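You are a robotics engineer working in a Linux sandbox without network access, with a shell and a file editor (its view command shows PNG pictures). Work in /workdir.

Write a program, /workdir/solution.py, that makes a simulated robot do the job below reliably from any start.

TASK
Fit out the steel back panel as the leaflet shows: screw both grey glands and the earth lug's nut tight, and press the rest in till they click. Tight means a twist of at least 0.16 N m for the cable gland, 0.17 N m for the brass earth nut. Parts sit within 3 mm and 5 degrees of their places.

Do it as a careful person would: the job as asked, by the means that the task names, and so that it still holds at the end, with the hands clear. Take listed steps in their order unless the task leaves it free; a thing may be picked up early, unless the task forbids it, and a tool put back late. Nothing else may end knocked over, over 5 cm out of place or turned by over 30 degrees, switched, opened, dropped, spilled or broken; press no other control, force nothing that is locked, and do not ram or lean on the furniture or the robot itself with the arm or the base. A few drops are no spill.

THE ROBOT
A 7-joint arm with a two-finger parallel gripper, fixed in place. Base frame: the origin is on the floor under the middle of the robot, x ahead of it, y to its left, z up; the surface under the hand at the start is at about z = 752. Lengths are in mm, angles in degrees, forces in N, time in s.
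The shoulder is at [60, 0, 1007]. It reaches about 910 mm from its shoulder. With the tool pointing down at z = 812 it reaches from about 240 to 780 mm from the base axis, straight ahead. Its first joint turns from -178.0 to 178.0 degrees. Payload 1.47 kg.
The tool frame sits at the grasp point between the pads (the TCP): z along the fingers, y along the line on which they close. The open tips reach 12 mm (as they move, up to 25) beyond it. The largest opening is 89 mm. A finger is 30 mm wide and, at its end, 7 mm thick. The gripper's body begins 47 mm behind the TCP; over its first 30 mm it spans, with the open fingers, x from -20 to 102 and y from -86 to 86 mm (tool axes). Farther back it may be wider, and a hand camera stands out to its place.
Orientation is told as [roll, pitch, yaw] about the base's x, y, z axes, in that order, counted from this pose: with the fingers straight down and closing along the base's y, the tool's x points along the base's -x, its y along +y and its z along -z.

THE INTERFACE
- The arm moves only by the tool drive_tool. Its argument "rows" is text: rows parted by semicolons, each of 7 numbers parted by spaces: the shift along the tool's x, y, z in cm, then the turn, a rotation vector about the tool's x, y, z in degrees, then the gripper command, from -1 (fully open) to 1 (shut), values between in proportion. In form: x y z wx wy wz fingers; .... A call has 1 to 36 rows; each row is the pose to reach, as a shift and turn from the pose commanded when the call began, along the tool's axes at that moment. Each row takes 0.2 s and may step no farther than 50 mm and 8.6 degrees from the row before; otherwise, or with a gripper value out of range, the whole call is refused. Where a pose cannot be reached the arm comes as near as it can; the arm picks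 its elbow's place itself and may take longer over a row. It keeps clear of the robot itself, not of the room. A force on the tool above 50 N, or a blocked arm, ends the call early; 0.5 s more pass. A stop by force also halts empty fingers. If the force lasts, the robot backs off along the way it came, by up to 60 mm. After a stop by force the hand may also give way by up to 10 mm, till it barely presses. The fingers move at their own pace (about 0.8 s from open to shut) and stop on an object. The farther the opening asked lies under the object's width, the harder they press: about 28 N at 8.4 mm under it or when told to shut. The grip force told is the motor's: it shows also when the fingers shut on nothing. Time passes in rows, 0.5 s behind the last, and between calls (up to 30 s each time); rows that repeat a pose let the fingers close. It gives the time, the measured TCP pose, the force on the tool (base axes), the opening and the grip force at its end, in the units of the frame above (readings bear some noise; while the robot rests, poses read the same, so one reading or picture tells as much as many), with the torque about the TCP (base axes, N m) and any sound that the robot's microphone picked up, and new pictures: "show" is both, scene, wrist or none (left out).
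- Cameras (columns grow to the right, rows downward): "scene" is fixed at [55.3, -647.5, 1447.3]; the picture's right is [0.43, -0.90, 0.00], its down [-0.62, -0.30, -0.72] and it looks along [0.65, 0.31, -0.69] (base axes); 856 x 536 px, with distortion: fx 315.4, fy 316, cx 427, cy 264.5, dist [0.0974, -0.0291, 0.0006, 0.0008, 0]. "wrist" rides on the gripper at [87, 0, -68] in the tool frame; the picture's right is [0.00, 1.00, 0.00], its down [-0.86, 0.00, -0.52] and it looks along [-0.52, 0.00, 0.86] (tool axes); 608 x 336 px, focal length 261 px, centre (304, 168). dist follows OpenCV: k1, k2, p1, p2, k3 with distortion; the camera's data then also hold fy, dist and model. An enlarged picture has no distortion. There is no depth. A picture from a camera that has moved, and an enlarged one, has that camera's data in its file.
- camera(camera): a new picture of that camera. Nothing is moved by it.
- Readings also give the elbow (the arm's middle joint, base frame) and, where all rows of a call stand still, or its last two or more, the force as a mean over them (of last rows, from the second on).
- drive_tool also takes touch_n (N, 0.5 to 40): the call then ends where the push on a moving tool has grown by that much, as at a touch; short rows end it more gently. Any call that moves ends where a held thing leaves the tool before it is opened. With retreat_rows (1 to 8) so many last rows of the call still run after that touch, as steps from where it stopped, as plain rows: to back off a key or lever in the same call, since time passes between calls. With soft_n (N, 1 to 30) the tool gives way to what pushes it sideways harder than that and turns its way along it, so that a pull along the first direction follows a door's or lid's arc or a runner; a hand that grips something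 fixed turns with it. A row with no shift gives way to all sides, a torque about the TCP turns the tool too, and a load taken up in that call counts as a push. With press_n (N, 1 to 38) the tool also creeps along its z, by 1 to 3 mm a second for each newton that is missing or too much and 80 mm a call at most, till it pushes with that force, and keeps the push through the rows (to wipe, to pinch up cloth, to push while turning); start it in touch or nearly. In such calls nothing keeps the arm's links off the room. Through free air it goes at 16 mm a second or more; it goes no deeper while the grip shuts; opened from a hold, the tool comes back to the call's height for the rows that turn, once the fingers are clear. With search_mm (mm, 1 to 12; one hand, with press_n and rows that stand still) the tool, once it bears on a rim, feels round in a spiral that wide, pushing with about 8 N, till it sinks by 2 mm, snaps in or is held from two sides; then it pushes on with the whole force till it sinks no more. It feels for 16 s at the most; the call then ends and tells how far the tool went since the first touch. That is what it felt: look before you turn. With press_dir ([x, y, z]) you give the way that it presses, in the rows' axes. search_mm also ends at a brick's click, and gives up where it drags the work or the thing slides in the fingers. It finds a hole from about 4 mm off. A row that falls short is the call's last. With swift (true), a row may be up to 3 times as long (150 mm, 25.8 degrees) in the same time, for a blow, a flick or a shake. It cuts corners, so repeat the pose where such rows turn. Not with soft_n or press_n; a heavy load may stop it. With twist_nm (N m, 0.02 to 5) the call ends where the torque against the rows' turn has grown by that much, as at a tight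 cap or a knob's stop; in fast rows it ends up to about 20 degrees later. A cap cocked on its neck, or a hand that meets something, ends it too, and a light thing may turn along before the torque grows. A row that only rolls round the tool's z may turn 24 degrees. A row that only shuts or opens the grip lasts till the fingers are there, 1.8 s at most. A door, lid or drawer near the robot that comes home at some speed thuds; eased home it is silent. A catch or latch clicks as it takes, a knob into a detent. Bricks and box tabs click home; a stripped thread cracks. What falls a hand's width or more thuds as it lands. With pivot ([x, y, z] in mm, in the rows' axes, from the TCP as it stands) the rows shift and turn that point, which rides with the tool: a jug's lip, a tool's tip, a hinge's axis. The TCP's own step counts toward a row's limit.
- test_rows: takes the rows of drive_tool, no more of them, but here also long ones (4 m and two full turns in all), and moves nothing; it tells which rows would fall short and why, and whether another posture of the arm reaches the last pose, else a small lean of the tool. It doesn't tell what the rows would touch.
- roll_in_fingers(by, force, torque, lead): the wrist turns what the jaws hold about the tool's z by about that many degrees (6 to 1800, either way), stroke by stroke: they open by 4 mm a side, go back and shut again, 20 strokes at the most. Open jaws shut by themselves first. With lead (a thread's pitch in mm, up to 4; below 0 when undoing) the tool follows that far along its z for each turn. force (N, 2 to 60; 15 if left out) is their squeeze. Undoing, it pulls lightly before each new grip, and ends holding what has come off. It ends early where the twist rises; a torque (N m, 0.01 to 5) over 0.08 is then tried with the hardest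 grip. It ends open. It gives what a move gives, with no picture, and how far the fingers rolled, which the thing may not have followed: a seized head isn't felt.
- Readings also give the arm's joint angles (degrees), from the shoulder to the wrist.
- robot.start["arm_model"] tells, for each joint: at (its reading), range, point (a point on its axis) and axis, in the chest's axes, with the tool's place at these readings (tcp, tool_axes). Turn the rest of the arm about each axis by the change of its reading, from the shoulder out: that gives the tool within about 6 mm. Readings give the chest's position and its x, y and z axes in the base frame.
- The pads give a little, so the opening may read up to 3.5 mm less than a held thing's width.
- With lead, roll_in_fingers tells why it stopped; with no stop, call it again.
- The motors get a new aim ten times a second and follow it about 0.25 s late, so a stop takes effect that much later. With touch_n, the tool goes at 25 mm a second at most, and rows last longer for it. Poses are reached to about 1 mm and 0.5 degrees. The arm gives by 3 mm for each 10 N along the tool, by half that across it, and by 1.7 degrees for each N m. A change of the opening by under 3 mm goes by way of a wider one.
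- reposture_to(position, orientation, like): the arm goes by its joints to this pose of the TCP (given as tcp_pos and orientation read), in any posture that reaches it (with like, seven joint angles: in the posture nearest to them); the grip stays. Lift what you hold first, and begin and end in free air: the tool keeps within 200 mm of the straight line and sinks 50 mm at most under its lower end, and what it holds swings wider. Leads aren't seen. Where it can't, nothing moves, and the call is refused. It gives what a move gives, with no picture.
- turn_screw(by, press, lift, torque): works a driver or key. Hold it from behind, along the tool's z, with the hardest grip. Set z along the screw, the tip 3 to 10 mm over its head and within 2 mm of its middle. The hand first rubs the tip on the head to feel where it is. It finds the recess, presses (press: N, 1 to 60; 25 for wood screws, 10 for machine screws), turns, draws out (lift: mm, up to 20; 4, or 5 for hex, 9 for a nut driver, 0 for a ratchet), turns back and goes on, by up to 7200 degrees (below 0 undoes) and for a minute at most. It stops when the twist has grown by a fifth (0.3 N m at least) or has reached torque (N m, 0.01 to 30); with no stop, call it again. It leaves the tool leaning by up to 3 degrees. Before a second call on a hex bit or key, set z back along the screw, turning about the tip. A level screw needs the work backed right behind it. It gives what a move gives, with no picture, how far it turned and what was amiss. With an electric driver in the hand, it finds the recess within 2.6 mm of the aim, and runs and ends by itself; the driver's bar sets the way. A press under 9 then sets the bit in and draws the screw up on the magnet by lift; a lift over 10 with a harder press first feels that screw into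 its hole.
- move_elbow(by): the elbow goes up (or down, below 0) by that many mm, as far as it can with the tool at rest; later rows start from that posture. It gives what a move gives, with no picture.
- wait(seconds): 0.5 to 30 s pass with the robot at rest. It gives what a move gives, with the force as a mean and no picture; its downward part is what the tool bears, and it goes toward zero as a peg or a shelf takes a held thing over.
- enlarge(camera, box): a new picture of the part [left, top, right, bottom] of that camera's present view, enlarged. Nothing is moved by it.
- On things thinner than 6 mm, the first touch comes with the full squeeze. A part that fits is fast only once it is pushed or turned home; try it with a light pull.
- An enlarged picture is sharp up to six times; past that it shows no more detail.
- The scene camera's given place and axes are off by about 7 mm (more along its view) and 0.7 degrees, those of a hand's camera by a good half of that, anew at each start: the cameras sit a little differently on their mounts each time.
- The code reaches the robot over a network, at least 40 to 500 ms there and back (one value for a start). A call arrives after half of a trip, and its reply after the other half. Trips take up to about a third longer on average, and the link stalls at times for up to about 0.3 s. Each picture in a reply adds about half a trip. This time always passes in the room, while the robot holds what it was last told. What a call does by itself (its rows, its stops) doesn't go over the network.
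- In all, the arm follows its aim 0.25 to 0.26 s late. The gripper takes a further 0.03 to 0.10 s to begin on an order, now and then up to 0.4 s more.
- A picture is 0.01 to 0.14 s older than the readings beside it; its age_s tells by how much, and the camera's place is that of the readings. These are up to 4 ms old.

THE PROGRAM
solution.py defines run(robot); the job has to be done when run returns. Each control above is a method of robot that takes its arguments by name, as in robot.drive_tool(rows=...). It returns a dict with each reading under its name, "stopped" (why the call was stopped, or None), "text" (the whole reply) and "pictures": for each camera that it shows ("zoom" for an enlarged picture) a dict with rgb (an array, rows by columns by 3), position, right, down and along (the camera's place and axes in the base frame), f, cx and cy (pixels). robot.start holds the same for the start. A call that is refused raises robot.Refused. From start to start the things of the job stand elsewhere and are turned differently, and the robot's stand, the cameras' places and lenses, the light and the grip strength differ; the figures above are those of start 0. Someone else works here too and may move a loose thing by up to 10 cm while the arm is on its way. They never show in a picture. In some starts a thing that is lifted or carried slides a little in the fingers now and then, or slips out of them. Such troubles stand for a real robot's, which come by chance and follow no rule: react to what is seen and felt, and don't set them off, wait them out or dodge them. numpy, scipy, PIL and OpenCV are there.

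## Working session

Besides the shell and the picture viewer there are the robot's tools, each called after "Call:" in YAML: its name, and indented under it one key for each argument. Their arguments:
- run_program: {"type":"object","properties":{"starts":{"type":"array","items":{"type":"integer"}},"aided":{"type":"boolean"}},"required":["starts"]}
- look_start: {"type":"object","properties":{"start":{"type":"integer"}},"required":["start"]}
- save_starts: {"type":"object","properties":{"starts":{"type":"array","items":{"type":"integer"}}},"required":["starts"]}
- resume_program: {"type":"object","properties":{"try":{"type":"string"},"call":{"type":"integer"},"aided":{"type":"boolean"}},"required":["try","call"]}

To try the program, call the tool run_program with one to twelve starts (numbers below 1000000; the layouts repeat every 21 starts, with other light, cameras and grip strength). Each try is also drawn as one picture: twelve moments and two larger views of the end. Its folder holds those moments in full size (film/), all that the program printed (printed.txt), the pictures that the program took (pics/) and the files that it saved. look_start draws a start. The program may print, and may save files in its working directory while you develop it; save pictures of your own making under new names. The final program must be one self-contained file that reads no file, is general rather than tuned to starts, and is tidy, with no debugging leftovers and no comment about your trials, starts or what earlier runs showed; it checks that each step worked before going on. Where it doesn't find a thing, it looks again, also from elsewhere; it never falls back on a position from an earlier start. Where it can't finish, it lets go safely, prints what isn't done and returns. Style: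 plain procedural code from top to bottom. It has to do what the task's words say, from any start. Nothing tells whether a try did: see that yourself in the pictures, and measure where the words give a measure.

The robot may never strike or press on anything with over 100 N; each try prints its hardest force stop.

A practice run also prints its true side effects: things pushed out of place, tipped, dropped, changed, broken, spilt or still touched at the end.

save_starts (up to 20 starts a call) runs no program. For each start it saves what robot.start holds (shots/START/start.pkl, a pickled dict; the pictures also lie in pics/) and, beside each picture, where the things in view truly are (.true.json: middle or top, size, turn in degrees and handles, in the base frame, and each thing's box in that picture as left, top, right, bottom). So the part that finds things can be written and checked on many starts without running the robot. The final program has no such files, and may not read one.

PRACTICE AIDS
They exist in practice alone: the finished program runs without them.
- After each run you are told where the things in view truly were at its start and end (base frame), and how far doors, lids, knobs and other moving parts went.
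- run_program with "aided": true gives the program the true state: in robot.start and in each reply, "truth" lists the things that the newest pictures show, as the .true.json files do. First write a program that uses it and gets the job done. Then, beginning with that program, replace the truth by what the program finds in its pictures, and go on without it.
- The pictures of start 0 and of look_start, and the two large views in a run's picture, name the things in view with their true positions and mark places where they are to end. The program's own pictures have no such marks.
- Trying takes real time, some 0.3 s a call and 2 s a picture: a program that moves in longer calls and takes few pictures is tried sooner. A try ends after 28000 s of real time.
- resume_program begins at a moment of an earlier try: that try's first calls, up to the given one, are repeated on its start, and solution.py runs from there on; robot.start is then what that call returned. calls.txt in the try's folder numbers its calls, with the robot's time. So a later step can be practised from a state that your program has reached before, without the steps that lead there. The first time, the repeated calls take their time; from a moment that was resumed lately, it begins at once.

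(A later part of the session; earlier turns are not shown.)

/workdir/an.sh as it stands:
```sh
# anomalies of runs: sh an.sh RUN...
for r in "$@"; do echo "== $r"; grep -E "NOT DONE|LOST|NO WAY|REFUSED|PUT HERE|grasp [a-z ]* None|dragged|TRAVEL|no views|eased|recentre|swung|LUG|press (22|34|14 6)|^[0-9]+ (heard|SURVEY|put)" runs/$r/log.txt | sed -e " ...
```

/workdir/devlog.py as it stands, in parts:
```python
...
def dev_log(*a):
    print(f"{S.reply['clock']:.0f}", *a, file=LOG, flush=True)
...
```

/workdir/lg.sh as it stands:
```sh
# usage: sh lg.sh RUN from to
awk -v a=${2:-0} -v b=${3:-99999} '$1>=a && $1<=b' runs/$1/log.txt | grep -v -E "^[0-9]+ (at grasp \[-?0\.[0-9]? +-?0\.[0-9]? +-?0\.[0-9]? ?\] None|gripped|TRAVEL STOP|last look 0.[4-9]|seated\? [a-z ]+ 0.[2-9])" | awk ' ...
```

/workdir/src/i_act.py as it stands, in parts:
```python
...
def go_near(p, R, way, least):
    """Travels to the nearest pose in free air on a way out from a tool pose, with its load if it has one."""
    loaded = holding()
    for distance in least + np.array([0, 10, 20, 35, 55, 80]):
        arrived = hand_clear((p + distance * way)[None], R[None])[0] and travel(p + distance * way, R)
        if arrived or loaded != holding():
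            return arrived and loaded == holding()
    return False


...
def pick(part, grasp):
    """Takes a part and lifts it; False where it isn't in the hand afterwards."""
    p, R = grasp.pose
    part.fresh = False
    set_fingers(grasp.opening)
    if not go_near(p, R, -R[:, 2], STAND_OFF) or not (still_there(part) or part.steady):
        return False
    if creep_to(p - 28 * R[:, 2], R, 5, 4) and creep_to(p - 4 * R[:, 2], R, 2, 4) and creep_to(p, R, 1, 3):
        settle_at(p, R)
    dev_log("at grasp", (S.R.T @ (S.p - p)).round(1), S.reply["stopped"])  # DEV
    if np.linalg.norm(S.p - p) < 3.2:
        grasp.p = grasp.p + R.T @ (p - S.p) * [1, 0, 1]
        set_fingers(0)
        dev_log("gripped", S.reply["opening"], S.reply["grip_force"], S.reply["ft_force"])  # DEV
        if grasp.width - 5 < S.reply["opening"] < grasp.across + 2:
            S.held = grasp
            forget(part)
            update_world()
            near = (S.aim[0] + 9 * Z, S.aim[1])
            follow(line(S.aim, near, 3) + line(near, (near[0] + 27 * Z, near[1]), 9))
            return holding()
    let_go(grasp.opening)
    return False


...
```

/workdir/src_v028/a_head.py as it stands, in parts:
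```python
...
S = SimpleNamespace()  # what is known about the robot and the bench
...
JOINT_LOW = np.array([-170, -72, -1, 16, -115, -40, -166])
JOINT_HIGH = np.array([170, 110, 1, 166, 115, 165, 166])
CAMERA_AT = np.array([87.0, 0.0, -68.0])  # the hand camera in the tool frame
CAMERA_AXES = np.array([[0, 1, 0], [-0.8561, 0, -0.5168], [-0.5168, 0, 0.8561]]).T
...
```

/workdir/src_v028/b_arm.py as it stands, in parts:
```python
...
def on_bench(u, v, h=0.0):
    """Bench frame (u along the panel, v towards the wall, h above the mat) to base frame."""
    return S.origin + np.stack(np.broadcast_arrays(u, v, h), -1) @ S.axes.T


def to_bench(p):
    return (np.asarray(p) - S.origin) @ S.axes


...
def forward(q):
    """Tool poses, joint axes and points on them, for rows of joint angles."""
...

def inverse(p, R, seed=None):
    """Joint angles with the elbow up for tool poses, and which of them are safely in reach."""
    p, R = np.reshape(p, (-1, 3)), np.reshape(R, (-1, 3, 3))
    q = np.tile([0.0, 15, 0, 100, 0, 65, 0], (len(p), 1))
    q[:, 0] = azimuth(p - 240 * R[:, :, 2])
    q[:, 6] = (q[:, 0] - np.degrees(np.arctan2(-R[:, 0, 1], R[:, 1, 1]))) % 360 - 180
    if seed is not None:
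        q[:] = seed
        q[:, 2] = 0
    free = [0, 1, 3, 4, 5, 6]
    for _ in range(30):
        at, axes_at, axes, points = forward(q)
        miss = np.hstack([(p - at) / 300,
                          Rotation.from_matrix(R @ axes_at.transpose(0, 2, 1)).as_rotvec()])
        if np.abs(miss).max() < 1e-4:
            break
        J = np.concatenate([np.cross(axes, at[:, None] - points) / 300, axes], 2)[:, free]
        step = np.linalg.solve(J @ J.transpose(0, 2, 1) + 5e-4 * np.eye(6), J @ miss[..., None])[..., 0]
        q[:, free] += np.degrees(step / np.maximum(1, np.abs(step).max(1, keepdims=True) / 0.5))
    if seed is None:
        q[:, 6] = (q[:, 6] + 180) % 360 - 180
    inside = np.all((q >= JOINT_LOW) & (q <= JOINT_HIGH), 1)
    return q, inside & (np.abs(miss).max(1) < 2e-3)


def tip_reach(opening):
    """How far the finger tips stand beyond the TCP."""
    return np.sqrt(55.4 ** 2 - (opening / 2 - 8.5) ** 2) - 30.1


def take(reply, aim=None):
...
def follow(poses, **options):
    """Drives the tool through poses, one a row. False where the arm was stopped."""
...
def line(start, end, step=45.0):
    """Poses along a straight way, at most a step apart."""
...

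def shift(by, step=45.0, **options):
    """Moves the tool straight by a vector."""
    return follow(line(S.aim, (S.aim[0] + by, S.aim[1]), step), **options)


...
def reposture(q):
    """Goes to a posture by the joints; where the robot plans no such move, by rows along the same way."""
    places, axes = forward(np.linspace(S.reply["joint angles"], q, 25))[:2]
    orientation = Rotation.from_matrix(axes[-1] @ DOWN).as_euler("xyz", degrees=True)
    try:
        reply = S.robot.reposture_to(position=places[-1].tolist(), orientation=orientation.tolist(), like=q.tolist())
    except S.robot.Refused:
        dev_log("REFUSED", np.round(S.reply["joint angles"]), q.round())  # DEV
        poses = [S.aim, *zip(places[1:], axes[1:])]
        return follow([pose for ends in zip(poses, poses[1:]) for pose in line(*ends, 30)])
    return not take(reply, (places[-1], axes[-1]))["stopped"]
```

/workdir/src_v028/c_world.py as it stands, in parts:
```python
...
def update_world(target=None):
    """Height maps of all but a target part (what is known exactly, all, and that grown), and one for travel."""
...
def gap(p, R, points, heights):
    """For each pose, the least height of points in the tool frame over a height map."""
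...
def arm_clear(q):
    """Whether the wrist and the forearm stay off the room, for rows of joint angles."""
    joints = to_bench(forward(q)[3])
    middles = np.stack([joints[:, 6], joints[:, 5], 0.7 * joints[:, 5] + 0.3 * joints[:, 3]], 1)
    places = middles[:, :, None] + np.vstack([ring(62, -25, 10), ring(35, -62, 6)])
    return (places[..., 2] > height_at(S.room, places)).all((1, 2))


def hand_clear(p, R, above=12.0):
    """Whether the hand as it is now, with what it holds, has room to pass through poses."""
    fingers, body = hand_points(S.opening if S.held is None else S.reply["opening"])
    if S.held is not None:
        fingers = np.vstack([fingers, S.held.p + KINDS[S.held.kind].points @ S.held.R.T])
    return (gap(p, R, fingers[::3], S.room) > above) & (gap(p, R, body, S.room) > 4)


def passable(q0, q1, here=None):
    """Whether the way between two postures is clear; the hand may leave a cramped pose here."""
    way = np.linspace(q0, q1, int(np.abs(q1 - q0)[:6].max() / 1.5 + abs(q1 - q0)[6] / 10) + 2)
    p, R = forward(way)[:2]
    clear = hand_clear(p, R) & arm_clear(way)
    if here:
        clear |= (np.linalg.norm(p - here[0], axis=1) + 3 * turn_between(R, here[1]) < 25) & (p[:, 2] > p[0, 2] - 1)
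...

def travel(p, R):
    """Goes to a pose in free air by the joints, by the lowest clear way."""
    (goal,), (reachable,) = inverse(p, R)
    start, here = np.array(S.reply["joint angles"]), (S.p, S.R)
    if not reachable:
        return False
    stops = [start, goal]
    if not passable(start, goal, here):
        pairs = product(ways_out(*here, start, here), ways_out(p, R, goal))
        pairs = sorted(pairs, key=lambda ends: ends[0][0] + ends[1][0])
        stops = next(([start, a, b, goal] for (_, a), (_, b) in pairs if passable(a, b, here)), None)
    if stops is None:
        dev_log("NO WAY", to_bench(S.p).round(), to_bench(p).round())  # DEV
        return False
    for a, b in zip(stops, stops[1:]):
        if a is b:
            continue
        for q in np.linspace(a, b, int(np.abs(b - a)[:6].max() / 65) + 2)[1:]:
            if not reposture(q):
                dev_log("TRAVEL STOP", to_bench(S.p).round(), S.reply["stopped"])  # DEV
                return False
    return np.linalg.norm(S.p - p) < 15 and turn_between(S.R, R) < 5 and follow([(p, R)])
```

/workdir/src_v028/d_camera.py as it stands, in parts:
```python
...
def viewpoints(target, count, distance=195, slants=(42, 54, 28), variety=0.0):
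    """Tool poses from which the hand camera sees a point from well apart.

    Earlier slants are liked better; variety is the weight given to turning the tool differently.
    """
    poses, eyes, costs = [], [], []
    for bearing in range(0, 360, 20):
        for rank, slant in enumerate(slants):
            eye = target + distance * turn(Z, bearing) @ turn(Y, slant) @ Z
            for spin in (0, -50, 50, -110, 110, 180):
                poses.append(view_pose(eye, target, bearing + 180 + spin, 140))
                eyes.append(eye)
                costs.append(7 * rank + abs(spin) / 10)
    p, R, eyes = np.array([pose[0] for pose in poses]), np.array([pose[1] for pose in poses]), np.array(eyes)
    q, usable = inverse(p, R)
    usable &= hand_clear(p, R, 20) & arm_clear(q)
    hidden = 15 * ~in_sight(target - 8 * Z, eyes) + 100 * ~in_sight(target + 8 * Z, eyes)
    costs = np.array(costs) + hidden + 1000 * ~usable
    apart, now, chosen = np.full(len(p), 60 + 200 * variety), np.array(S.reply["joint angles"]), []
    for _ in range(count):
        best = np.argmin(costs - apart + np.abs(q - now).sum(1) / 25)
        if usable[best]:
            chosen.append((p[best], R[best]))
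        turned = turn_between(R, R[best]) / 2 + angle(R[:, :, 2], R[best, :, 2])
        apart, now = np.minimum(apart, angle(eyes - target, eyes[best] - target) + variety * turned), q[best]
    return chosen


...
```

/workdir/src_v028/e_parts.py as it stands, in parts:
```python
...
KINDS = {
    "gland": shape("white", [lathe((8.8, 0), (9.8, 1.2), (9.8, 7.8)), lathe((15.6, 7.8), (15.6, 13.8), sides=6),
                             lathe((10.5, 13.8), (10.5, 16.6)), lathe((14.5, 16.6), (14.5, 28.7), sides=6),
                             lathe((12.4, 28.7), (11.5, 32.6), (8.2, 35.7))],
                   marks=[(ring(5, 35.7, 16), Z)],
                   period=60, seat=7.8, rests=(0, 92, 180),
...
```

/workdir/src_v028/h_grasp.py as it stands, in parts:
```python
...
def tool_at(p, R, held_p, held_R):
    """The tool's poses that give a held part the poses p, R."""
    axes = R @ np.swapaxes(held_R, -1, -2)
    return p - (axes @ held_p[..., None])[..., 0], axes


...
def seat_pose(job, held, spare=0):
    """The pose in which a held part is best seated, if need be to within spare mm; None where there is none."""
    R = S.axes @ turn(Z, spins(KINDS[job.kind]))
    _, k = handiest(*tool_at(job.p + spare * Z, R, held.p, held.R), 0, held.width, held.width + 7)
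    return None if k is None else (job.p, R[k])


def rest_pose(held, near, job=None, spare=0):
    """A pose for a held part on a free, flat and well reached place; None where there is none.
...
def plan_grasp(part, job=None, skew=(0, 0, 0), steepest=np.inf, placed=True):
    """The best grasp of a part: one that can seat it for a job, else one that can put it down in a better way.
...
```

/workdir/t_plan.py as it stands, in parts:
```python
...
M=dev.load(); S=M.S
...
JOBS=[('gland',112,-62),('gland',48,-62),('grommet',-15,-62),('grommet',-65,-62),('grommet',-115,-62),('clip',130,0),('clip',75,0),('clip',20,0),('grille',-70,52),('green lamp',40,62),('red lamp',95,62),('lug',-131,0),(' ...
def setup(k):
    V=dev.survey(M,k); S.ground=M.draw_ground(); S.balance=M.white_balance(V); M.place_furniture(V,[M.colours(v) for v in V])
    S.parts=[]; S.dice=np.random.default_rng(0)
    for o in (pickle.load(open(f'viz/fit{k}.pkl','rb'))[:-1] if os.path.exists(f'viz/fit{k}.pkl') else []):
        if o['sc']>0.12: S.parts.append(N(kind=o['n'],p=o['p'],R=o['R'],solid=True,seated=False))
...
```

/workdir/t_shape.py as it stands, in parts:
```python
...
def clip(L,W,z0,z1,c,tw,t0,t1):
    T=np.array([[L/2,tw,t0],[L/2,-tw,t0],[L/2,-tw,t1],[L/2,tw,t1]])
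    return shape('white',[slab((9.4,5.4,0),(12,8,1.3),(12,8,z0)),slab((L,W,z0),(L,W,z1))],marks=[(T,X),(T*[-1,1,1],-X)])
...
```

```bash
cd /workdir && sh lg.sh 023_start13 1740 2300 200 | grep -E "SURVEY|inspect|LOST|DONE|put" | cut -c1-200; echo; sh lg.sh 028_start20 1930 2460 200 | grep -E "SURVEY|inspect black.*-> buffer 0\.[3-9]|LOST|DONE|put" | cut -c1-200; echo;  sh lg.sh 028_start30 85 800 260 | grep -E "SURVEY|inspect blue|LOST|DONE|put" | cut -c1-260
```

```text
1746 inspect black 0.90 -> buffer 0.57 [-229. -148. 10.6] t3 3 e[0.4 0. 0.2] t0
1765 LOST 0.1 [-229. -147. 71.] None
1804 SURVEY black:1.32/40@-328,86 black:0.90/24@-228,-148 black:0.22/20@318,36 black:0.22/20@260,36 sleeve:0.50/40@285,95 black:0.25/40@-358,-136 black:1.69/40@-178,-124 black:0.26/40@-40,-60 black:0.
1837 inspect black 1.69 -> grille -0.08 [-190. -133.7 18.7] t20 5 no truth
1887 SURVEY black:1.32/40@-330,86 black:0.91/24@-228,-148 black:0.22/20@318,36 black:0.21/20@260,36 sleeve:0.50/40@285,95 black:0.25/40@-358,-136 black:0.30/40@-178,-124 black:0.25/40@22,-62 black:0.2
1920 inspect black 1.32 -> grille 0.04 [-336.3 81.7 20.9] t17 5 no truth
1947 inspect black 0.91 -> buffer 0.62 [-229.2 -147.9 10.6] t3 3 e[0.4 0.2 0.2] t0
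1979 DONE buffer ['snap']

1990 inspect black 0.97 -> buffer 0.65 [-484.5 51.1 10.6] t3 3 no truth
2015 LOST 0.2 [-480. 50. 90.] the held thing left the tool; the commanded pose is now the measured one
2057 SURVEY black:0.30/44@-332,84 black:0.93/24@-406,154 black:0.91/24@-92,154 black:0.90/23@-466,2 black:0.86/23@-454,-140 green:0.37/20@368,358 black:0.22/20@318,36 black:0.21/20@260,36 black:1.98/4
2111 inspect black 0.93 -> buffer 0.64 [-406.3 155.4 10.7] t3 3 no truth
2148 put [ 460. -142. 0.] [ 0.5 -0.1 -0.2] [-0.2, -0.4, 0.0] False
2164 inspect black 0.64 -> buffer 0.63 [ 460.6 -141.6 10.5] t1 3 no truth
2200 DONE buffer ['snap']
2215 inspect black 0.91 -> buffer 0.67 [-92.9 154.2 10.6] t2 3 no truth
2249 DONE buffer ['snap']
2264 inspect black 0.90 -> buffer 0.71 [-467.9 2.5 10.3] t180 3 no truth
2303 put [ 460. -152. 13.] [-0.8 -0.4 0.2] [-0.8, -0.1, -0.1] True
2317 inspect black 0.71 -> buffer 0.58 [ 460.2 -142.1 12.9] t90 3 no truth
2350 put [ 460. -142. 0.] [-0.5 0.1 1.4] [0.0, -0.5, 1.2] True
2369 inspect black 0.58 -> buffer 0.63 [ 459.7 -141.5 10.7] t3 3 no truth
2405 DONE buffer ['snap']
2420 inspect black 0.86 -> buffer 0.65 [-453.2 -139.5 10.6] t2 3 no truth
2453 DONE buffer ['snap']

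92 SURVEY black:1.47/57@-250,228 black:1.34/44@-334,84 blue:1.11/31@-370,-150 blue:1.10/31@-442,-126 blue:1.09/30@-48,-138 green:0.95/24@322,-192 black:0.91/24@-150,-140 white:0.91/23@252,-140 black:0.90/24@-64,160 black:0.89/24@-226,136 red:0.88/22@388,-178 w
280 DONE gland []
410 SURVEY black:1.47/57@-252,230 black:1.33/43@-344,84 blue:1.11/30@-368,-150 blue:1.10/30@-442,-126 blue:1.10/30@-48,-138 green:0.94/24@324,-192 black:0.91/24@-150,-140 white:0.91/20@252,-138 black:0.90/24@-64,160 black:0.89/23@-228,136 white:0.87/20@232,146
598 DONE gland []
612 inspect blue 1.11 -> grommet 0.74 [-369.9 -151.3 13.6] t0 3 no truth
634 LOST 0.0 [-15. -62. 77.] the held thing left the tool; the commanded pose is now the measured one
674 SURVEY black:1.47/57@-250,228 black:1.33/42@-344,84 blue:1.10/31@-442,-126 blue:1.09/30@-48,-138 blue:1.01/26@-262,-90 green:0.95/24@324,-192 black:0.91/24@-150,-140 white:0.90/22@254,-138 black:0.90/24@-64,160 black:0.89/23@-226,136 red:0.87/22@388,-178 w
695 inspect blue 1.10 -> grommet 0.75 [-442.1 -126.7 13.5] t0 3 no truth
730 put [470. -62. 0.] [1.8 0.4 0.2] [-0.5, -0.6, 0.5] True
746 inspect blue 0.75 -> grommet 0.74 [470.7 -60. 13.4] t0 3 no truth
781 DONE grommet ['snap']
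792 inspect blue 1.09 -> grommet 0.76 [ -48.1 -139.6 13.3] t0 3 no truth
```

```bash
cd /workdir && cat x_test.py; cat t_plan.py | head -40; cat dev.py
```

```text
TCPS = {1: [532, -40, 1037], 9: [381, 135, 1086], 7: [451, 74, 1086], 2: [374, -343, 1073], 0: [381, 362, 1049], 5: [438, 22, 1094], 6: [454, -87, 1018], 8: [391, -14, 1095]}
def which():
    return next((k for k in TCPS if np.linalg.norm(np.array(TCPS[k]) - S.robot.start["tcp_pos"]) < 2), None)
LUGS = (1, 9, 7, 2)
def dev_jobs(jobs):
    k = which(); dev_log("which", k)
    S.dev_rng = np.random.default_rng(300 + k)
    return [jobs[11]] if k in LUGS else [jobs[i] for i in {0: (8, 13), 5: (3, 8), 6: (8, 9), 8: (0, 1, 8)}[k]]
_seat = seat
SEEN = []
def seat(part, job):
    k, rng = which(), S.dev_rng
    n = sum(j is job for j in SEEN)
    if n < (2 if job.kind in ("lug", "grille") else 1):
        SEEN.append(job)
        a, b = to_bench(S.p), to_bench(job.p)
        for _ in range(10):
            u, v, _ = b + (a - b) * rng.uniform(0, 0.5) + np.r_[rng.normal(0, 12, 2), 0]
            if k in LUGS: u, v = [(rng.uniform(20, 150), rng.uniform(-50, 50)), (rng.uniform(340, 480), rng.uniform(-80, 40))][n]
            if job.kind == "gland": u, v = to_bench(job.p)[:2] + rng.normal(0, 15, 2)
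            R = S.R if k not in LUGS else S.R @ turn(X, rng.choice([-55, -50, 50, 55]))
            if go_near(on_bench(u, v, height_at(S.room, np.array([u, v])) + 25), R, Z, rng.uniform(15, 35)):
                dev_log("DROP", job.kind, to_bench(S.p).round(), round(angle(R[:, 2], -Z)))
                set_fingers(S.held.width + 35)
                S.held, S.stale = None, True
                return
    return _seat(part, job)

def do_all(jobs):
    for job in jobs:
        job.done = do(job)
import numpy as np,dev,sys,time,pickle,os
from types import SimpleNamespace as N
M=dev.load(); S=M.S
NAME={'gland':'gland','grommet':'grommet','clip':'clip','grille':'grille','green':'green lamp','red':'red lamp','lug':'lug','nut':'nut','buffer':'buffer'}
JOBS=[('gland',112,-62),('gland',48,-62),('grommet',-15,-62),('grommet',-65,-62),('grommet',-115,-62),('clip',130,0),('clip',75,0),('clip',20,0),('grille',-70,52),('green lamp',40,62),('red lamp',95,62),('lug',-131,0),('nut',-155,0),('buffer',168,83),('buffer',-168,83),('buffer',168,-83),('buffer',-168,-83)]
def setup(k):
    V=dev.survey(M,k); S.ground=M.draw_ground(); S.balance=M.white_balance(V); M.place_furniture(V,[M.colours(v) for v in V])
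    S.parts=[]; S.dice=np.random.default_rng(0)
    for o in (pickle.load(open(f'viz/fit{k}.pkl','rb'))[:-1] if os.path.exists(f'viz/fit{k}.pkl') else []):
        if o['sc']>0.12: S.parts.append(N(kind=o['n'],p=o['p'],R=o['R'],solid=True,seated=False))
def run(k):
    setup(k)
    for kind,u,v in JOBS:
        K=M.KINDS[kind]; job=N(kind=kind,p=M.on_bench(u,v,30-K.seat if kind!='nut' else 31.2))
        c=[p for p in S.parts if p.kind==kind and not p.seated]
        if not c: print('no',kind); continue
        part=c[0]; s=f"{k} {kind} {M.to_bench(part.p).round()} t{M.angle(part.R[:,2],M.Z):.0f}:"; t=time.time()
        for it in range(4):
            M.update_world(part); g=next(filter(None,(M.plan_grasp(part,None if any(sk) else job,sk) for sk in M.SKEWS)),None)
            if g is None: s+=' NONE'; break
            s+=f" [lean {M.angle(g.R[:,2],-M.Z):.0f} tool {M.angle(g.pose[1][:,2],-M.Z):.0f} x{(g.p+g.R@K.middle)[0]:.0f} op{g.opening-g.width:.0f}"
            if g.direct: s+=' direct]'; break
            part.p,part.R=M.rest_pose(g,part.p,job); s+=f" ->{M.angle(g.up,M.Z):.0f} at {M.to_bench(part.p).round()}]"
        part.p,part.R,part.seated=job.p,S.axes,True
        if it or 'NONE' in s or 'tool 0' not in s or g.opening-g.across<6: print(s,f'{time.time()-t:.0f}s')
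for k in sys.argv[1:]: run(int(k))
import pickle,glob,json,sys,re
from types import SimpleNamespace
G={"dev_log":lambda *a:None}
def load(files=('a_head','b_arm','c_world','d_camera','e_parts','f_survey','g_look','h_grasp','i_act','j_job')):
    import os
    for f in files:
        if os.path.exists(f'/workdir/src/{f}.py'): exec(compile(open(f'/workdir/src/{f}.py').read(),f,'exec'),G)
    return SimpleNamespace(**G)
def setup(M,d):
    import numpy as np
    S=M.S; S.mount,S.origin,S.axes=d['mount'],d['origin'],d['axes']
    S.robot=SimpleNamespace(start=d['start'])
    S.shoulder=np.array(d['start']['chest position'])+np.array(d['start']['arm_model']['point'][0])@np.array(d['start']['chest axes'])
    return [M.corrected(p,S.mount) for p in d['views']]
def survey(M,k):
    f=sorted(glob.glob(f'/workdir/runs/*_start{k}/survey.pkl'))[-1]
    d=pickle.load(open(f,'rb')); return setup(M,d)
def truth(k):
    L=[]
    for c in ('scene','wrist'):
        for t in json.load(open(f'/workdir/shots/{k%21}/pics/000_{c}.true.json'))['things']:
            if not any(t['name']==o['name'] and t['centre']==o['centre'] for o in L): L.append(t)
    return L
```

```bash
cd /workdir && cp -r src src_v029 && python3 - <<'E'
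def sub(f,old,new,n=1):
    s=open(f).read(); assert s.count(old)==n,(f,old,s.count(old)); open(f,'w').write(s.replace(old,new))
sub('src/c_world.py','''def hand_clear(p, R, above=12.0):
    """Whether the hand as it is now, with what it holds, has room to pass through poses."""
''','''def headroom(p, R, above=12.0):
    """How far the hand as it is now, with what it holds, could sink at poses and still have room to pass."""
''')
sub('src/c_world.py','''    return (gap(p, R, fingers[::3], S.room) > above) & (gap(p, R, body, S.room) > 4)


def passable(q0, q1, here=None):
    """Whether the way between two postures is clear; the hand may leave a cramped pose here."""
    way = np.linspace(q0, q1, int(np.abs(q1 - q0)[:6].max() / 1.5 + abs(q1 - q0)[6] / 10) + 2)
    p, R = forward(way)[:2]
    clear = hand_clear(p, R) & arm_clear(way)
''','''    return np.minimum(gap(p, R, fingers[::3], S.room) - above, gap(p, R, body, S.room) - 4)


def sweep(q0, q1):
    """Postures close together along the way by the joints from one to another."""
    return np.linspace(q0, q1, int(np.abs(q1 - q0)[:6].max() / 1.5 + abs(q1 - q0)[6] / 10) + 2)


def passable(q0, q1, here=None):
    """Whether the way between two postures is clear; the hand may leave a cramped pose here."""
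    way = sweep(q0, q1)
    p, R = forward(way)[:2]
    clear = (headroom(p, R) > 0) & arm_clear(way)
''')
sub('src/c_world.py','''def travel(p, R):
    """Goes to a pose in free air by the joints, by the lowest clear way."""
    (goal,), (reachable,) = inverse(p, R)
    start, here = np.array(S.reply["joint angles"]), (S.p, S.R)
    if not reachable:
        return False
''','''def low_way(goal):
    """Rows that carry a load to a posture close over the bench, so that it won't get far if it slips out.

    There are none where the arm can't keep so low.
    """
    way = sweep(inverse(*S.aim, S.reply["joint angles"])[0][0], goal)
    p, R = forward(way)[:2]
    end = (p[-1].copy(), R[-1])
    heights = p[:, 2] - headroom(p, R)
    heights[[0, -1]] = np.maximum(heights, p[:, 2])[[0, -1]]
    along = np.cumsum(np.linalg.norm(np.diff(p[:, :2], axis=0, prepend=p[:1, :2]), axis=1))
    p[:, 2] = (heights - np.maximum(np.abs(along[:, None] - along) - 20, 0) / 2).max(1)
    q, reachable = inverse(p, R, way)
    if not (reachable & arm_clear(q)).all():
        dev_log("NO LOW WAY", to_bench(S.p).round(), to_bench(end[0]).round())  # DEV
        return []
    dev_log("low", to_bench(p)[::max(len(p) // 6, 1)].round().astype(int).tolist())  # DEV
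    return joined([S.aim, (p[0], R[0]), *zip(p[:-1:2], R[:-1:2]), (p[-1], R[-1]), end])


def travel(p, R):
    """Goes to a pose in free air by the lowest clear way, and takes the posture for it."""
    (goal,), (reachable,) = inverse(p, R)
    if not reachable:
        return False
    if S.held is not None and not follow(low_way(goal)):
        dev_log("CARRY STOP", to_bench(S.p).round(), S.reply["stopped"])  # DEV
        shift(50 * Z, 15)
        return False
    start, here = np.array(S.reply["joint angles"]), (S.p, S.R)
    if S.held is not None: dev_log("carried", (start - goal).round(), (S.p - p).round(1))  # DEV
''')
sub('src/b_arm.py','''def shift(by, step=45.0, **options):
    """Moves the tool straight by a vector."""
    return follow(line(S.aim, (S.aim[0] + by, S.aim[1]), step), **options)
''','''def joined(poses):
    """Poses along the straight ways from each pose to the next."""
    return [pose for ends in zip(poses, poses[1:]) for pose in line(*ends, 30)]


def shift(by, step=45.0):
    """Moves the tool straight by a vector."""
    return follow(line(S.aim, (S.aim[0] + by, S.aim[1]), step))
''')
sub('src/b_arm.py','''        poses = [S.aim, *zip(places[1:], axes[1:])]
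        return follow([pose for ends in zip(poses, poses[1:]) for pose in line(*ends, 30)])
''','''        return follow(joined([S.aim, *zip(places[1:], axes[1:])]))
''')
sub('src/d_camera.py','usable &= hand_clear(p, R, 20) & arm_clear(q)','usable &= (headroom(p, R, 20) > 0) & arm_clear(q)')
sub('src/i_act.py','arrived = hand_clear((p + distance * way)[None], R[None])[0] and travel','arrived = headroom((p + distance * way)[None], R[None])[0] > 0 and travel')
sub('src/i_act.py','line(near, (near[0] + 27 * Z, near[1]), 9))','line(near, (near[0] + 15 * Z, near[1]), 8))')
E
grep -n "hand_clear\|shift(" src/*.py
cat > t_low.py <<'E'
import sys
ks=[int(a) for a in sys.argv[1:]]; sys.argv=sys.argv[:1]
from t_plan import *
G=dev.G; none=[]
G['dev_log']=lambda *a: none.append(a) if a[0]=='NO LOW WAY' else None
def carry(tag,a,b):
    S.aim=a; S.p,S.R=a; q=M.inverse(*a)[0][0]; S.reply={'joint angles':q,'opening':S.held.width}
    for d in (0,10,20,35,55,80):
        if M.headroom((b[0]+d*M.Z)[None],b[1][None])[0]>0: break
    goal,ok=M.inverse(b[0]+d*M.Z,b[1]); t=time.time()
    rows=M.low_way(goal[0])
    if not rows: print(tag,'NO LOW WAY',none[-1][1:]); return
    P=np.array([r[0] for r in rows]); R=np.array([r[1] for r in rows]); K=M.KINDS[S.held.kind]
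    load=S.held.p+K.points@S.held.R.T
    over=M.gap(P,R,load,S.exact); B=M.to_bench(P)
    ALL.append((len(rows),over.min(),over.mean(),over.max(),M.headroom(P,R)[2:].min(),np.linalg.norm(np.diff(P,axis=0),axis=1).max(),B[:,1].min()-min(B[0,1],B[-1,1]),time.time()-t))
ALL=[]
for k in ks:
    setup(k)
    for kind,u,v in JOBS:
        K=M.KINDS[kind]; job=N(kind=kind,p=M.on_bench(u,v,30-K.seat if kind!='nut' else 31.2))
        c=[p for p in S.parts if p.kind==kind and not p.seated]
        if not c: continue
        part=c[0]
        for it in range(4):
            S.held=None; M.update_world(part); g=M.plan_grasp(part,job)
            if g is None: break
            S.parts=[p for p in S.parts if p is not part]; M.update_world(); S.held=g
            pose=M.seat_pose(job,g,2) if g.direct else M.rest_pose(g,part.p,job)
            p,R=M.tool_at(*pose,g.p,g.R)
            carry(f'{k} {kind}',(g.pose[0]+24*M.Z,g.pose[1]),(p+(22 if g.direct else 20)*M.Z,R))
            S.parts.append(part)
            if g.direct: break
            part.p,part.R=pose
        part.p,part.R,part.seated=job.p,S.axes,True
A=np.array(ALL); np.set_printoptions(suppress=True,precision=1)
print(len(A),'rows, min/mean/max over, headroom, step, v dip, cpu'); print(A.min(0)); print(A.mean(0)); print(A.max(0))
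E
ls viz/fit*.pkl | tr '\n' ' '; (timeout 560 python3 t_low.py 0 1 2 3 > viz/a.txt 2>&1 &  timeout 560 python3 t_low.py 4 5 8 9 > viz/b.txt 2>&1; wait); cat viz/a.txt viz/b.txt
```

```text
src/b_arm.py:138:def shift(by, step=45.0):
src/c_world.py:186:        shift(50 * Z, 15)
src/d_camera.py:136:def pattern_shift(view):
src/d_camera.py:149:    for k, (u, v, width) in enumerate(HOLES + [*pattern_shift(view), 0]):
src/i_act.py:198:            shift(30 * Z, 6)
src/i_act.py:255:        shift(2.5 * Z, 1.5)
src/i_act.py:337:        shift((job.rise + 14) * Z, 5)
src/j_job.py:152:    shift(60 * Z)
viz/fit11.pkl viz/fit12.pkl viz/fit13.pkl viz/fit15.pkl viz/fit16.pkl viz/fit17.pkl viz/fit19.pkl 0 rows, min/mean/max over, headroom, step, v dip, cpu
Traceback (most recent call last):
  File "/workdir/t_low.py", line 37, in <module>
    print(len(A),'rows, min/mean/max over, headroom, step, v dip, cpu'); print(A.min(0)); print(A.mean(0)); print(A.max(0))
                                                                               ~~~~~^^^
ValueError: zero-size array to reduction operation minimum which has no identity
0 rows, min/mean/max over, headroom, step, v dip, cpu
Traceback (most recent call last):
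  File "/workdir/t_low.py", line 37, in <module>
    print(len(A),'rows, min/mean/max over, headroom, step, v dip, cpu'); print(A.min(0)); print(A.mean(0)); print(A.max(0))
                                                                               ~~~~~^^^
ValueError: zero-size array to reduction operation minimum which has no identity
```

```bash
cd /workdir && (timeout 570 python3 t_low.py 11 12 13 15 > viz/a.txt 2>&1 &  timeout 570 python3 t_low.py 16 17 19 > viz/b.txt 2>&1; wait); cat viz/a.txt viz/b.txt
```

```text
11 grille NO LOW WAY (array([-433.,  171.,   52.]), array([-476., -150.,   48.]))
13 nut NO LOW WAY (array([ 318., -147.,   57.]), array([ 437., -159.,   55.]))
15 buffer NO LOW WAY (array([-316., -145.,   56.]), array([-467.,   22.,   53.]))
84 rows, min/mean/max over, headroom, step, v dip, cpu
[ 9.  10.5 15.2 24.  -0.   6.8 -6.3  0. ]
[28.  12.3 22.6 44.1  0.2 22.5 -0.1  0. ]
[ 83.   20.   76.9 150.2   7.9  30.    0.    0.1]
19 clip NO LOW WAY (array([220., -62.,  66.]), array([ 441., -161.,   57.]))
19 buffer NO LOW WAY (array([-420.,   20.,   56.]), array([-444., -155.,   53.]))
59 rows, min/mean/max over, headroom, step, v dip, cpu
[  9.    9.5  14.6  22.1  -0.    7.  -14.9   0. ]
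[25.  12.1 21.  38.7  0.  21.3 -0.5  0. ]
[ 66.   14.8  42.4 104.8   0.   30.    0.    0.1]
```

```bash
cd /workdir && python3 - <<'E'
s=open('t_low.py').read()
s=s.replace("    if not rows: print(tag,'NO LOW WAY',none[-1][1:]); return\n","""    if not rows:
        print(tag,'NO LOW WAY',none[-1][1:]); way=M.sweep(q,goal[0]); p,R=M.forward(way)[:2]
        print('  q',q.round(),goal[0].round(),'\\n  head',M.headroom(p,R).round()[::2],'\\n  arm',M.arm_clear(way)[::2]*1, '\\n  uvh',M.to_bench(p)[::5].round().astype(int).tolist()); return
""")
s=s.replace("    ALL.append(","    if over.max()>70: print(tag,'HIGH',B[::5].round().astype(int).tolist())\n    ALL.append(")
open('t_low.py','w').write(s)
E
(timeout 570 python3 t_low.py 11 13 15 > viz/a.txt 2>&1 &  timeout 570 python3 t_low.py 19 12 > viz/b.txt 2>&1; wait); cat viz/a.txt viz/b.txt
```

```text
11 grommet HIGH [[-313, 201, 80], [-264, 220, 133], [-181, 244, 176], [-95, 254, 181], [-10, 252, 160], [73, 238, 126], [152, 213, 86], [225, 177, 47], [291, 132, 69], [348, 78, 69], [395, 18, 57], [448, -87, 71]]
11 grille NO LOW WAY (array([-433.,  171.,   52.]), array([-476., -150.,   48.]))
  q [-16.  80.   0.  30.  48.  52. -81.] [ 11.  37.   0. 124.  -6. -26.   3.] 
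  head [ 12.   5.  -2.  -9. -14. -20. -24. -28. -32. -35. -37. -39. -40. -42.
 -43. -43. -43. -43. -42. -52. -51. -53. -55. -53. -51. -49. -44. -41.
 -35. -17. -14. -10.  -7.  -3.   0.   4.   8.] 
  arm [1 1 1 1 1 1 1 1 1 1 1 1 1 1 1 1 1 1 1 1 1 1 1 1 1 1 1 1 1 1 1 1 1 1 1 1 1] 
  uvh [[-433, 171, 52], [-437, 166, 38], [-440, 159, 27], [-442, 149, 19], [-445, 137, 13], [-448, 123, 10], [-452, 106, 9], [-456, 87, 10], [-460, 65, 12], [-465, 40, 16], [-470, 12, 20], [-474, -20, 26], [-477, -54, 31], [-479, -92, 38], [-478, -133, 45]]
13 nut NO LOW WAY (array([ 318., -147.,   57.]), array([ 437., -159.,   55.]))
  q [ -69.   14.    0.  137.   76.   45. -140.] [-65.  28.   0. 142.  -6. -36.   1.] 
  head [ -5.  -6.  -9. -17. -25. -31. -37. -42. -46. -49. -52. -54. -56. -56.
 -57. -57. -56. -55. -53. -52. -49. -47. -44. -41. -38. -34. -31. -27.
 -23. -18. -14.  -9.  -5.   0.   5.] 
  arm [1 1 1 1 1 1 1 1 1 1 1 1 1 1 1 1 1 1 1 1 1 1 1 1 1 1 1 1 1 1 1 1 1 1 1] 
  uvh [[318, -147, 57], [322, -172, 36], [329, -195, 20], [338, -216, 8], [351, -233, 0], [365, -247, -4], [380, -256, -4], [395, -259, -2], [410, -257, 3], [423, -250, 9], [434, -238, 17], [441, -222, 26], [444, -202, 36], [442, -179, 46]]
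15 gland HIGH [[465, 52, 54], [423, 85, 64], [365, 121, 61], [305, 152, 54], [241, 176, 48], [176, 194, 49], [109, 206, 80], [43, 211, 113], [-24, 209, 145], [-89, 201, 156], [-152, 187, 159], [-213, 167, 150], [-270, 142, 120], [-323, 112, 89], [-371, 78, 65], [-415, 41, 72], [-454, 1, 57]]
15 grille HIGH [[-318, 252, 78], [-306, 250, 151], [-249, 232, 177], [-196, 203, 162], [-147, 163, 132], [-106, 114, 100], [-73, 58, 76]]
15 nut HIGH [[434, 104, 56], [368, 153, 56], [280, 200, 70], [188, 234, 118], [94, 252, 152], [1, 256, 160], [-89, 245, 152], [-173, 221, 121], [-249, 186, 79], [-316, 141, 58], [-372, 88, 58], [-444, -20, 43], [-473, -109, 51]]
15 buffer HIGH [[-489, 89, 59], [-385, 143, 62], [-301, 169, 68], [-230, 181, 104], [-99, 181, 109], [-28, 168, 84], [41, 148, 56], [144, 98, 77]]
15 buffer NO LOW WAY (array([-316., -145.,   56.]), array([-467.,   22.,   53.]))
  q [  31.   -7.    0.  158.    3.   32. -152.] [ 41.  28.   0. 143.  13. -36.  -3.] 
  head [ -2.  -4.  -5.  -6.  -7.  -8.  -9. -10. -10. -11. -11. -12. -12. -12.
 -12. -13. -14. -14. -14.  -9.   0.   1.   1.   2.   2.   3.   4.   5.
   5.   6.   7.] 
  arm [1 1 1 1 1 1 1 1 1 1 1 1 1 1 1 1 1 1 1 1 1 1 1 1 1 1 1 1 1 1 1] 
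  uvh [[-316, -145, 56], [-332, -127, 53], [-348, -109, 51], [-363, -91, 49], [-377, -75, 47], [-391, -59, 46], [-404, -44, 46], [-416, -31, 46], [-428, -18, 47], [-438, -6, 47], [-448, 4, 49], [-457, 13, 50], [-465, 21, 52]]
61 rows, min/mean/max over, headroom, step, v dip, cpu
[ 9.  10.7 15.2 24.  -0.  10.5  0.   0. ]
[27.6 12.2 23.3 45.8  0.  23.   0.   0. ]
[ 83.   15.   76.9 150.2   0.   30.    0.    0.1]
19 clip NO LOW WAY (array([220., -62.,  66.]), array([ 441., -161.,   57.]))
  q [-19.  16.   0. 127.  -6.  36.  76.] [-54.  19.   0. 139. -28. -10.  20.] 
  head [  3.  -3.  -4.  -6.  -7.  -8.  -9. -10. -11. -12. -12. -12. -12. -12.
 -11.  -1.   5.   7.   8.] 
  arm [1 1 1 1 1 1 1 1 1 1 1 1 1 1 1 1 1 1 1] 
  uvh [[220, -62, 66], [261, -67, 61], [299, -77, 57], [334, -89, 55], [366, -103, 53], [393, -120, 53], [417, -138, 54], [437, -157, 56]]
19 buffer NO LOW WAY (array([-420.,   20.,   56.]), array([-444., -155.,   53.]))
  q [ 41.  61.   0.  52.   3.  65. -52.] [ 49.  35.   0. 128. -16. -28.   7.] 
  head [ -2.  -5.  -8. -10. -10.  -2.  -4.  -6.  -8. -10. -11. -13. -14. -15.
 -16. -17. -18. -18. -18. -18. -18. -18. -17. -16. -15. -14. -13. -11.
  -9.  -7.  -4.  -2.   1.   4.   8.] 
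  arm [1 1 1 1 1 1 1 1 1 1 1 1 1 1 1 1 1 1 1 1 1 1 1 1 1 1 1 1 1 1 1 1 1 1 1] 
  uvh [[-419, 20, 56], [-425, 23, 49], [-430, 22, 42], [-435, 20, 37], [-439, 15, 33], [-443, 8, 30], [-447, -2, 28], [-450, -14, 27], [-452, -29, 27], [-454, -47, 29], [-454, -67, 32], [-453, -89, 36], [-451, -113, 41], [-447, -139, 48]]
44 rows, min/mean/max over, headroom, step, v dip, cpu
[ 11.    9.5  14.6  24.   -0.    6.8 -14.9   0. ]
[26.7 12.3 20.7 38.   0.4 20.9 -0.5  0. ]
[65.  20.  31.  53.   7.9 30.   0.   0.1]
```

```bash
cd /workdir && python3 - <<'E'
def sub(f,old,new,n=1):
    s=open(f).read(); assert s.count(old)==n,(f,old,s.count(old)); open(f,'w').write(s.replace(old,new))
s=open('src/c_world.py').read()
a=s.index('def low_way(goal):'); b=s.index('def travel(p, R):')
s=s[:a]+'''def low_way(p, R, goal):
    """Rows that carry a load to a pose close over the bench and away from its edge, in case it slips out.

    There are none where the arm can't keep to such a way.
    """
    start, ends = np.array(S.reply["joint angles"]), np.array([S.aim[0], p])
    way = np.linspace(start, goal, max(len(sweep(start, goal)), int(np.linalg.norm(p - ends[0]) / 11)))
    places, turns = np.linspace(*ends, len(way)), forward(way)[1]
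    inland = np.clip(-to_bench(places)[:, 1], 0, np.linalg.norm(places[:, None] - ends, axis=2).min(1))
    places, axes = places + inland[:, None] * S.axes[:, 1], turns
    apart = np.linalg.norm(places[:, None, :2] - places[:, :2], axis=2)
    for _ in range(2):
        least = places[:, 2] - headroom(places, axes)
        least[[0, -1]] = np.maximum(least[[0, -1]], ends[:, 2])
        places[:, 2] = (least - np.maximum(apart - 20, 0) / 2).max(1)
        q = steer(way, places, turns)
        reached, axes = forward(q)[:2]
    if np.abs(reached - places).max() > 2 or not (within_range(q) & arm_clear(q) & (headroom(places, axes) > -2)).all():
        dev_log("NO LOW WAY", to_bench(S.p).round(), to_bench(p).round())  # DEV
        return []
    dev_log("low", to_bench(places)[::max(len(way) // 6, 1)].round().astype(int).tolist())  # DEV
    return joined([S.aim, *zip(places[:-1:2], axes[:-1:2]), (places[-1], R), (p, R)])


'''+s[b:]
s=s.replace('follow(low_way(goal))','follow(low_way(p, R, goal))')
open('src/c_world.py','w').write(s)
sub('src/b_arm.py','''def inverse(p, R, seed=None):
    """Joint angles with the elbow up for tool poses, and which of them are safely in reach."""
''','''def off_pose(q, p, R):
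    """How far postures leave the tool from poses, and how each free joint moves it."""
    at, axes_at, axes, points = forward(q)
    miss = np.hstack([(p - at) / 300, Rotation.from_matrix(R @ axes_at.transpose(0, 2, 1)).as_rotvec()])
    return miss, np.concatenate([np.cross(axes, at[:, None] - points) / 300, axes], 2)[:, FREE_JOINTS]


def within_range(q):
    return np.all((q >= JOINT_LOW) & (q <= JOINT_HIGH), 1)


def inverse(p, R):
    """Joint angles with the elbow up for tool poses, and which of them are safely in reach."""
''')
sub('src/b_arm.py','''    if seed is not None:
        q[:] = seed
        q[:, 2] = 0
    free = [0, 1, 3, 4, 5, 6]
    for _ in range(30):
        at, axes_at, axes, points = forward(q)
        miss = np.hstack([(p - at) / 300,
                          Rotation.from_matrix(R @ axes_at.transpose(0, 2, 1)).as_rotvec()])
        if np.abs(miss).max() < 1e-4:
            break
        J = np.concatenate([np.cross(axes, at[:, None] - points) / 300, axes], 2)[:, free]
        step = np.linalg.solve(J @ J.transpose(0, 2, 1) + 5e-4 * np.eye(6), J @ miss[..., None])[..., 0]
        q[:, free] += np.degrees(step / np.maximum(1, np.abs(step).max(1, keepdims=True) / 0.5))
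    if seed is None:
        q[:, 6] = (q[:, 6] + 180) % 360 - 180
    inside = np.all((q >= JOINT_LOW) & (q <= JOINT_HIGH), 1)
    return q, inside & (np.abs(miss).max(1) < 2e-3)
''','''    for _ in range(30):
        miss, J = off_pose(q, p, R)
        if np.abs(miss).max() < 1e-4:
            break
        step = np.linalg.solve(J @ J.transpose(0, 2, 1) + 5e-4 * np.eye(6), J @ miss[..., None])[..., 0]
        q[:, FREE_JOINTS] += np.degrees(step / np.maximum(1, np.abs(step).max(1, keepdims=True) / 0.5))
    q[:, 6] = (q[:, 6] + 180) % 360 - 180
    return q, within_range(q) & (np.abs(miss).max(1) < 2e-3)


def steer(way, p, R):
    """Postures that bring the tool to poses, giving way in its turn so as to stay near the postures of a way."""
    q, weights = way.copy(), np.array([400, 400, 400, 1, 1, 1])
    for _ in range(12):
        miss, J = off_pose(q, p, R)
        pull = J * weights @ miss[..., None] + 0.05 * np.radians(way - q)[:, FREE_JOINTS, None]
        step = np.linalg.solve(J * weights @ J.transpose(0, 2, 1) + 0.05 * np.eye(6), pull)[..., 0]
        q[:, FREE_JOINTS] += np.degrees(step / np.maximum(1, np.abs(step).max(1, keepdims=True) / 0.3))
    return q
''')
sub('src/a_head.py','''CAMERA_AT =''','''FREE_JOINTS = [0, 1, 3, 4, 5, 6]  # the third stays at 0, which keeps the elbow up
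CAMERA_AT =''')
s=open('t_low.py').read()
s=s.replace("rows=M.low_way(goal[0])","rows=M.low_way(b[0]+d*M.Z,b[1],goal[0])")
s=s.replace("G['dev_log']=","_st=G['steer']\ndef st(*a):\n    G['lastq']=_st(*a); G['lastp']=a[1].copy(); return G['lastq']\nG['steer']=st\nG['dev_log']=")
s=s.replace("way=M.sweep(q,goal[0]); p,R=M.forward(way)[:2]","way=G['lastq']; p,R=M.forward(way)[:2]; print('  qs',way[::6].round().astype(int).tolist(),np.abs(p-G['lastp']).max().round(1))")
s=s.replace("time.time()-t))","np.abs(np.diff(G['lastq'],axis=0))[:,:6].max()))")
open('t_low.py','w').write(s)
E
grep -n "inverse(" src/*.py | cut -c1-170
(timeout 570 python3 t_low.py 11 12 13 15 > viz/a.txt 2>&1 &  timeout 570 python3 t_low.py 16 17 19 > viz/b.txt 2>&1; wait); cat viz/a.txt viz/b.txt
```

```text
src/b_arm.py:80:def inverse(p, R):
src/c_world.py:154:    over, fine = inverse(p + offsets, np.tile(R, (len(offsets), 1, 1)))
src/c_world.py:185:    (goal,), (reachable,) = inverse(p, R)
src/d_camera.py:79:    q, usable = inverse(p, R)
src/d_camera.py:193:        if not reposture(inverse(*view_pose(eye, eye - Z, bearing + 180, 125))[0][0]):
src/h_grasp.py:47:                q, reachable = inverse(p[left] - back * R[left, :, 2] + up * Z, R[left])
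src/i_act.py:191:        if (inverse(p, R)[1] & free).all() and go_near(p[0], R[0], Z, 15):
15 grille HIGH [[-318, 252, 79], [-271, 215, 109], [-224, 177, 109], [-177, 139, 79], [-131, 101, 73], [-84, 63, 76]]
87 rows, min/mean/max over, headroom, step, v dip, cpu
[10.  10.5 14.4 24.  -0.   5.8  0.   0.7]
[28.6 12.3 20.7 40.7  0.3 23.2  0.   2.3]
[85.  20.  40.6 82.4  8.  30.   0.   5.2]
61 rows, min/mean/max over, headroom, step, v dip, cpu
[10.   9.9 14.2 22.1 -0.2  2.7  0.   1.2]
[24.8 12.1 20.6 40.1  0.  23.4  0.   2.4]
[50.  15.2 31.5 54.   3.2 29.9  0.   6.3]
```

```bash
cd /workdir && python3 - <<'E'
def sub(f,old,new,n=1):
    s=open(f).read(); assert s.count(old)==n,(f,old,s.count(old)); open(f,'w').write(s.replace(old,new))
sub('src/c_world.py','''    return joined([S.aim, *zip(places[:-1:2], axes[:-1:2]), (places[-1], R), (p, R)])
''','''    poses = list(zip(places, axes))
    return joined([S.aim, poses[0], *poses[::2], poses[-1], (p, R)])
''')
E
sed -n 158,212p src/c_world.py; sed -i 's/NO WAY|/NO WAY|NO LOW|CARRY|/' an.sh; sh mk.sh devlog.py; python3 lint.py | tail -2
```

```text
def low_way(p, R, goal):
    """Rows that carry a load to a pose close over the bench and away from its edge, in case it slips out.

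    There are none where the arm can't keep to such a way.
    """
    start, ends = np.array(S.reply["joint angles"]), np.array([S.aim[0], p])
    way = np.linspace(start, goal, max(len(sweep(start, goal)), int(np.linalg.norm(p - ends[0]) / 11)))
    places, turns = np.linspace(*ends, len(way)), forward(way)[1]
    inland = np.clip(-to_bench(places)[:, 1], 0, np.linalg.norm(places[:, None] - ends, axis=2).min(1))
    places, axes = places + inland[:, None] * S.axes[:, 1], turns
    apart = np.linalg.norm(places[:, None, :2] - places[:, :2], axis=2)
    for _ in range(2):
        least = places[:, 2] - headroom(places, axes)
        least[[0, -1]] = np.maximum(least[[0, -1]], ends[:, 2])
        places[:, 2] = (least - np.maximum(apart - 20, 0) / 2).max(1)
        q = steer(way, places, turns)
        reached, axes = forward(q)[:2]
    if np.abs(reached - places).max() > 2 or not (within_range(q) & arm_clear(q) & (headroom(places, axes) > -2)).all():
        dev_log("NO LOW WAY", to_bench(S.p).round(), to_bench(p).round())  # DEV
        return []
    dev_log("low", to_bench(places)[::max(len(way) // 6, 1)].round().astype(int).tolist())  # DEV
    poses = list(zip(places, axes))
    return joined([S.aim, poses[0], *poses[::2], poses[-1], (p, R)])


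def travel(p, R):
    """Goes to a pose in free air by the lowest clear way, and takes the posture for it."""
    (goal,), (reachable,) = inverse(p, R)
    if not reachable:
        return False
    if S.held is not None and not follow(low_way(p, R, goal)):
        dev_log("CARRY STOP", to_bench(S.p).round(), S.reply["stopped"])  # DEV
        shift(50 * Z, 15)
        return False
    start, here = np.array(S.reply["joint angles"]), (S.p, S.R)
    if S.held is not None: dev_log("carried", (start - goal).round(), (S.p - p).round(1))  # DEV
    stops = [start, goal]
    if not passable(start, goal, here):
        pairs = product(ways_out(*here, start, here), ways_out(p, R, goal))
        pairs = sorted(pairs, key=lambda ends: ends[0][0] + ends[1][0])
        stops = next(([start, a, b, goal] for (_, a), (_, b) in pairs if passable(a, b, here)), None)
    if stops is None:
        dev_log("NO WAY", to_bench(S.p).round(), to_bench(p).round())  # DEV
        return False
    for a, b in zip(stops, stops[1:]):
        if a is b:
            continue
        for q in np.linspace(a, b, int(np.abs(b - a)[:6].max() / 65) + 2)[1:]:
            if not reposture(q):
                dev_log("TRAVEL STOP", to_bench(S.p).round(), S.reply["stopped"])  # DEV
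                return False
    return np.linalg.norm(S.p - p) < 15 and turn_between(S.R, R) < 5 and follow([(p, R)])
shadow list_jobs {'u'}
unused {'os', '_zoom'}
```

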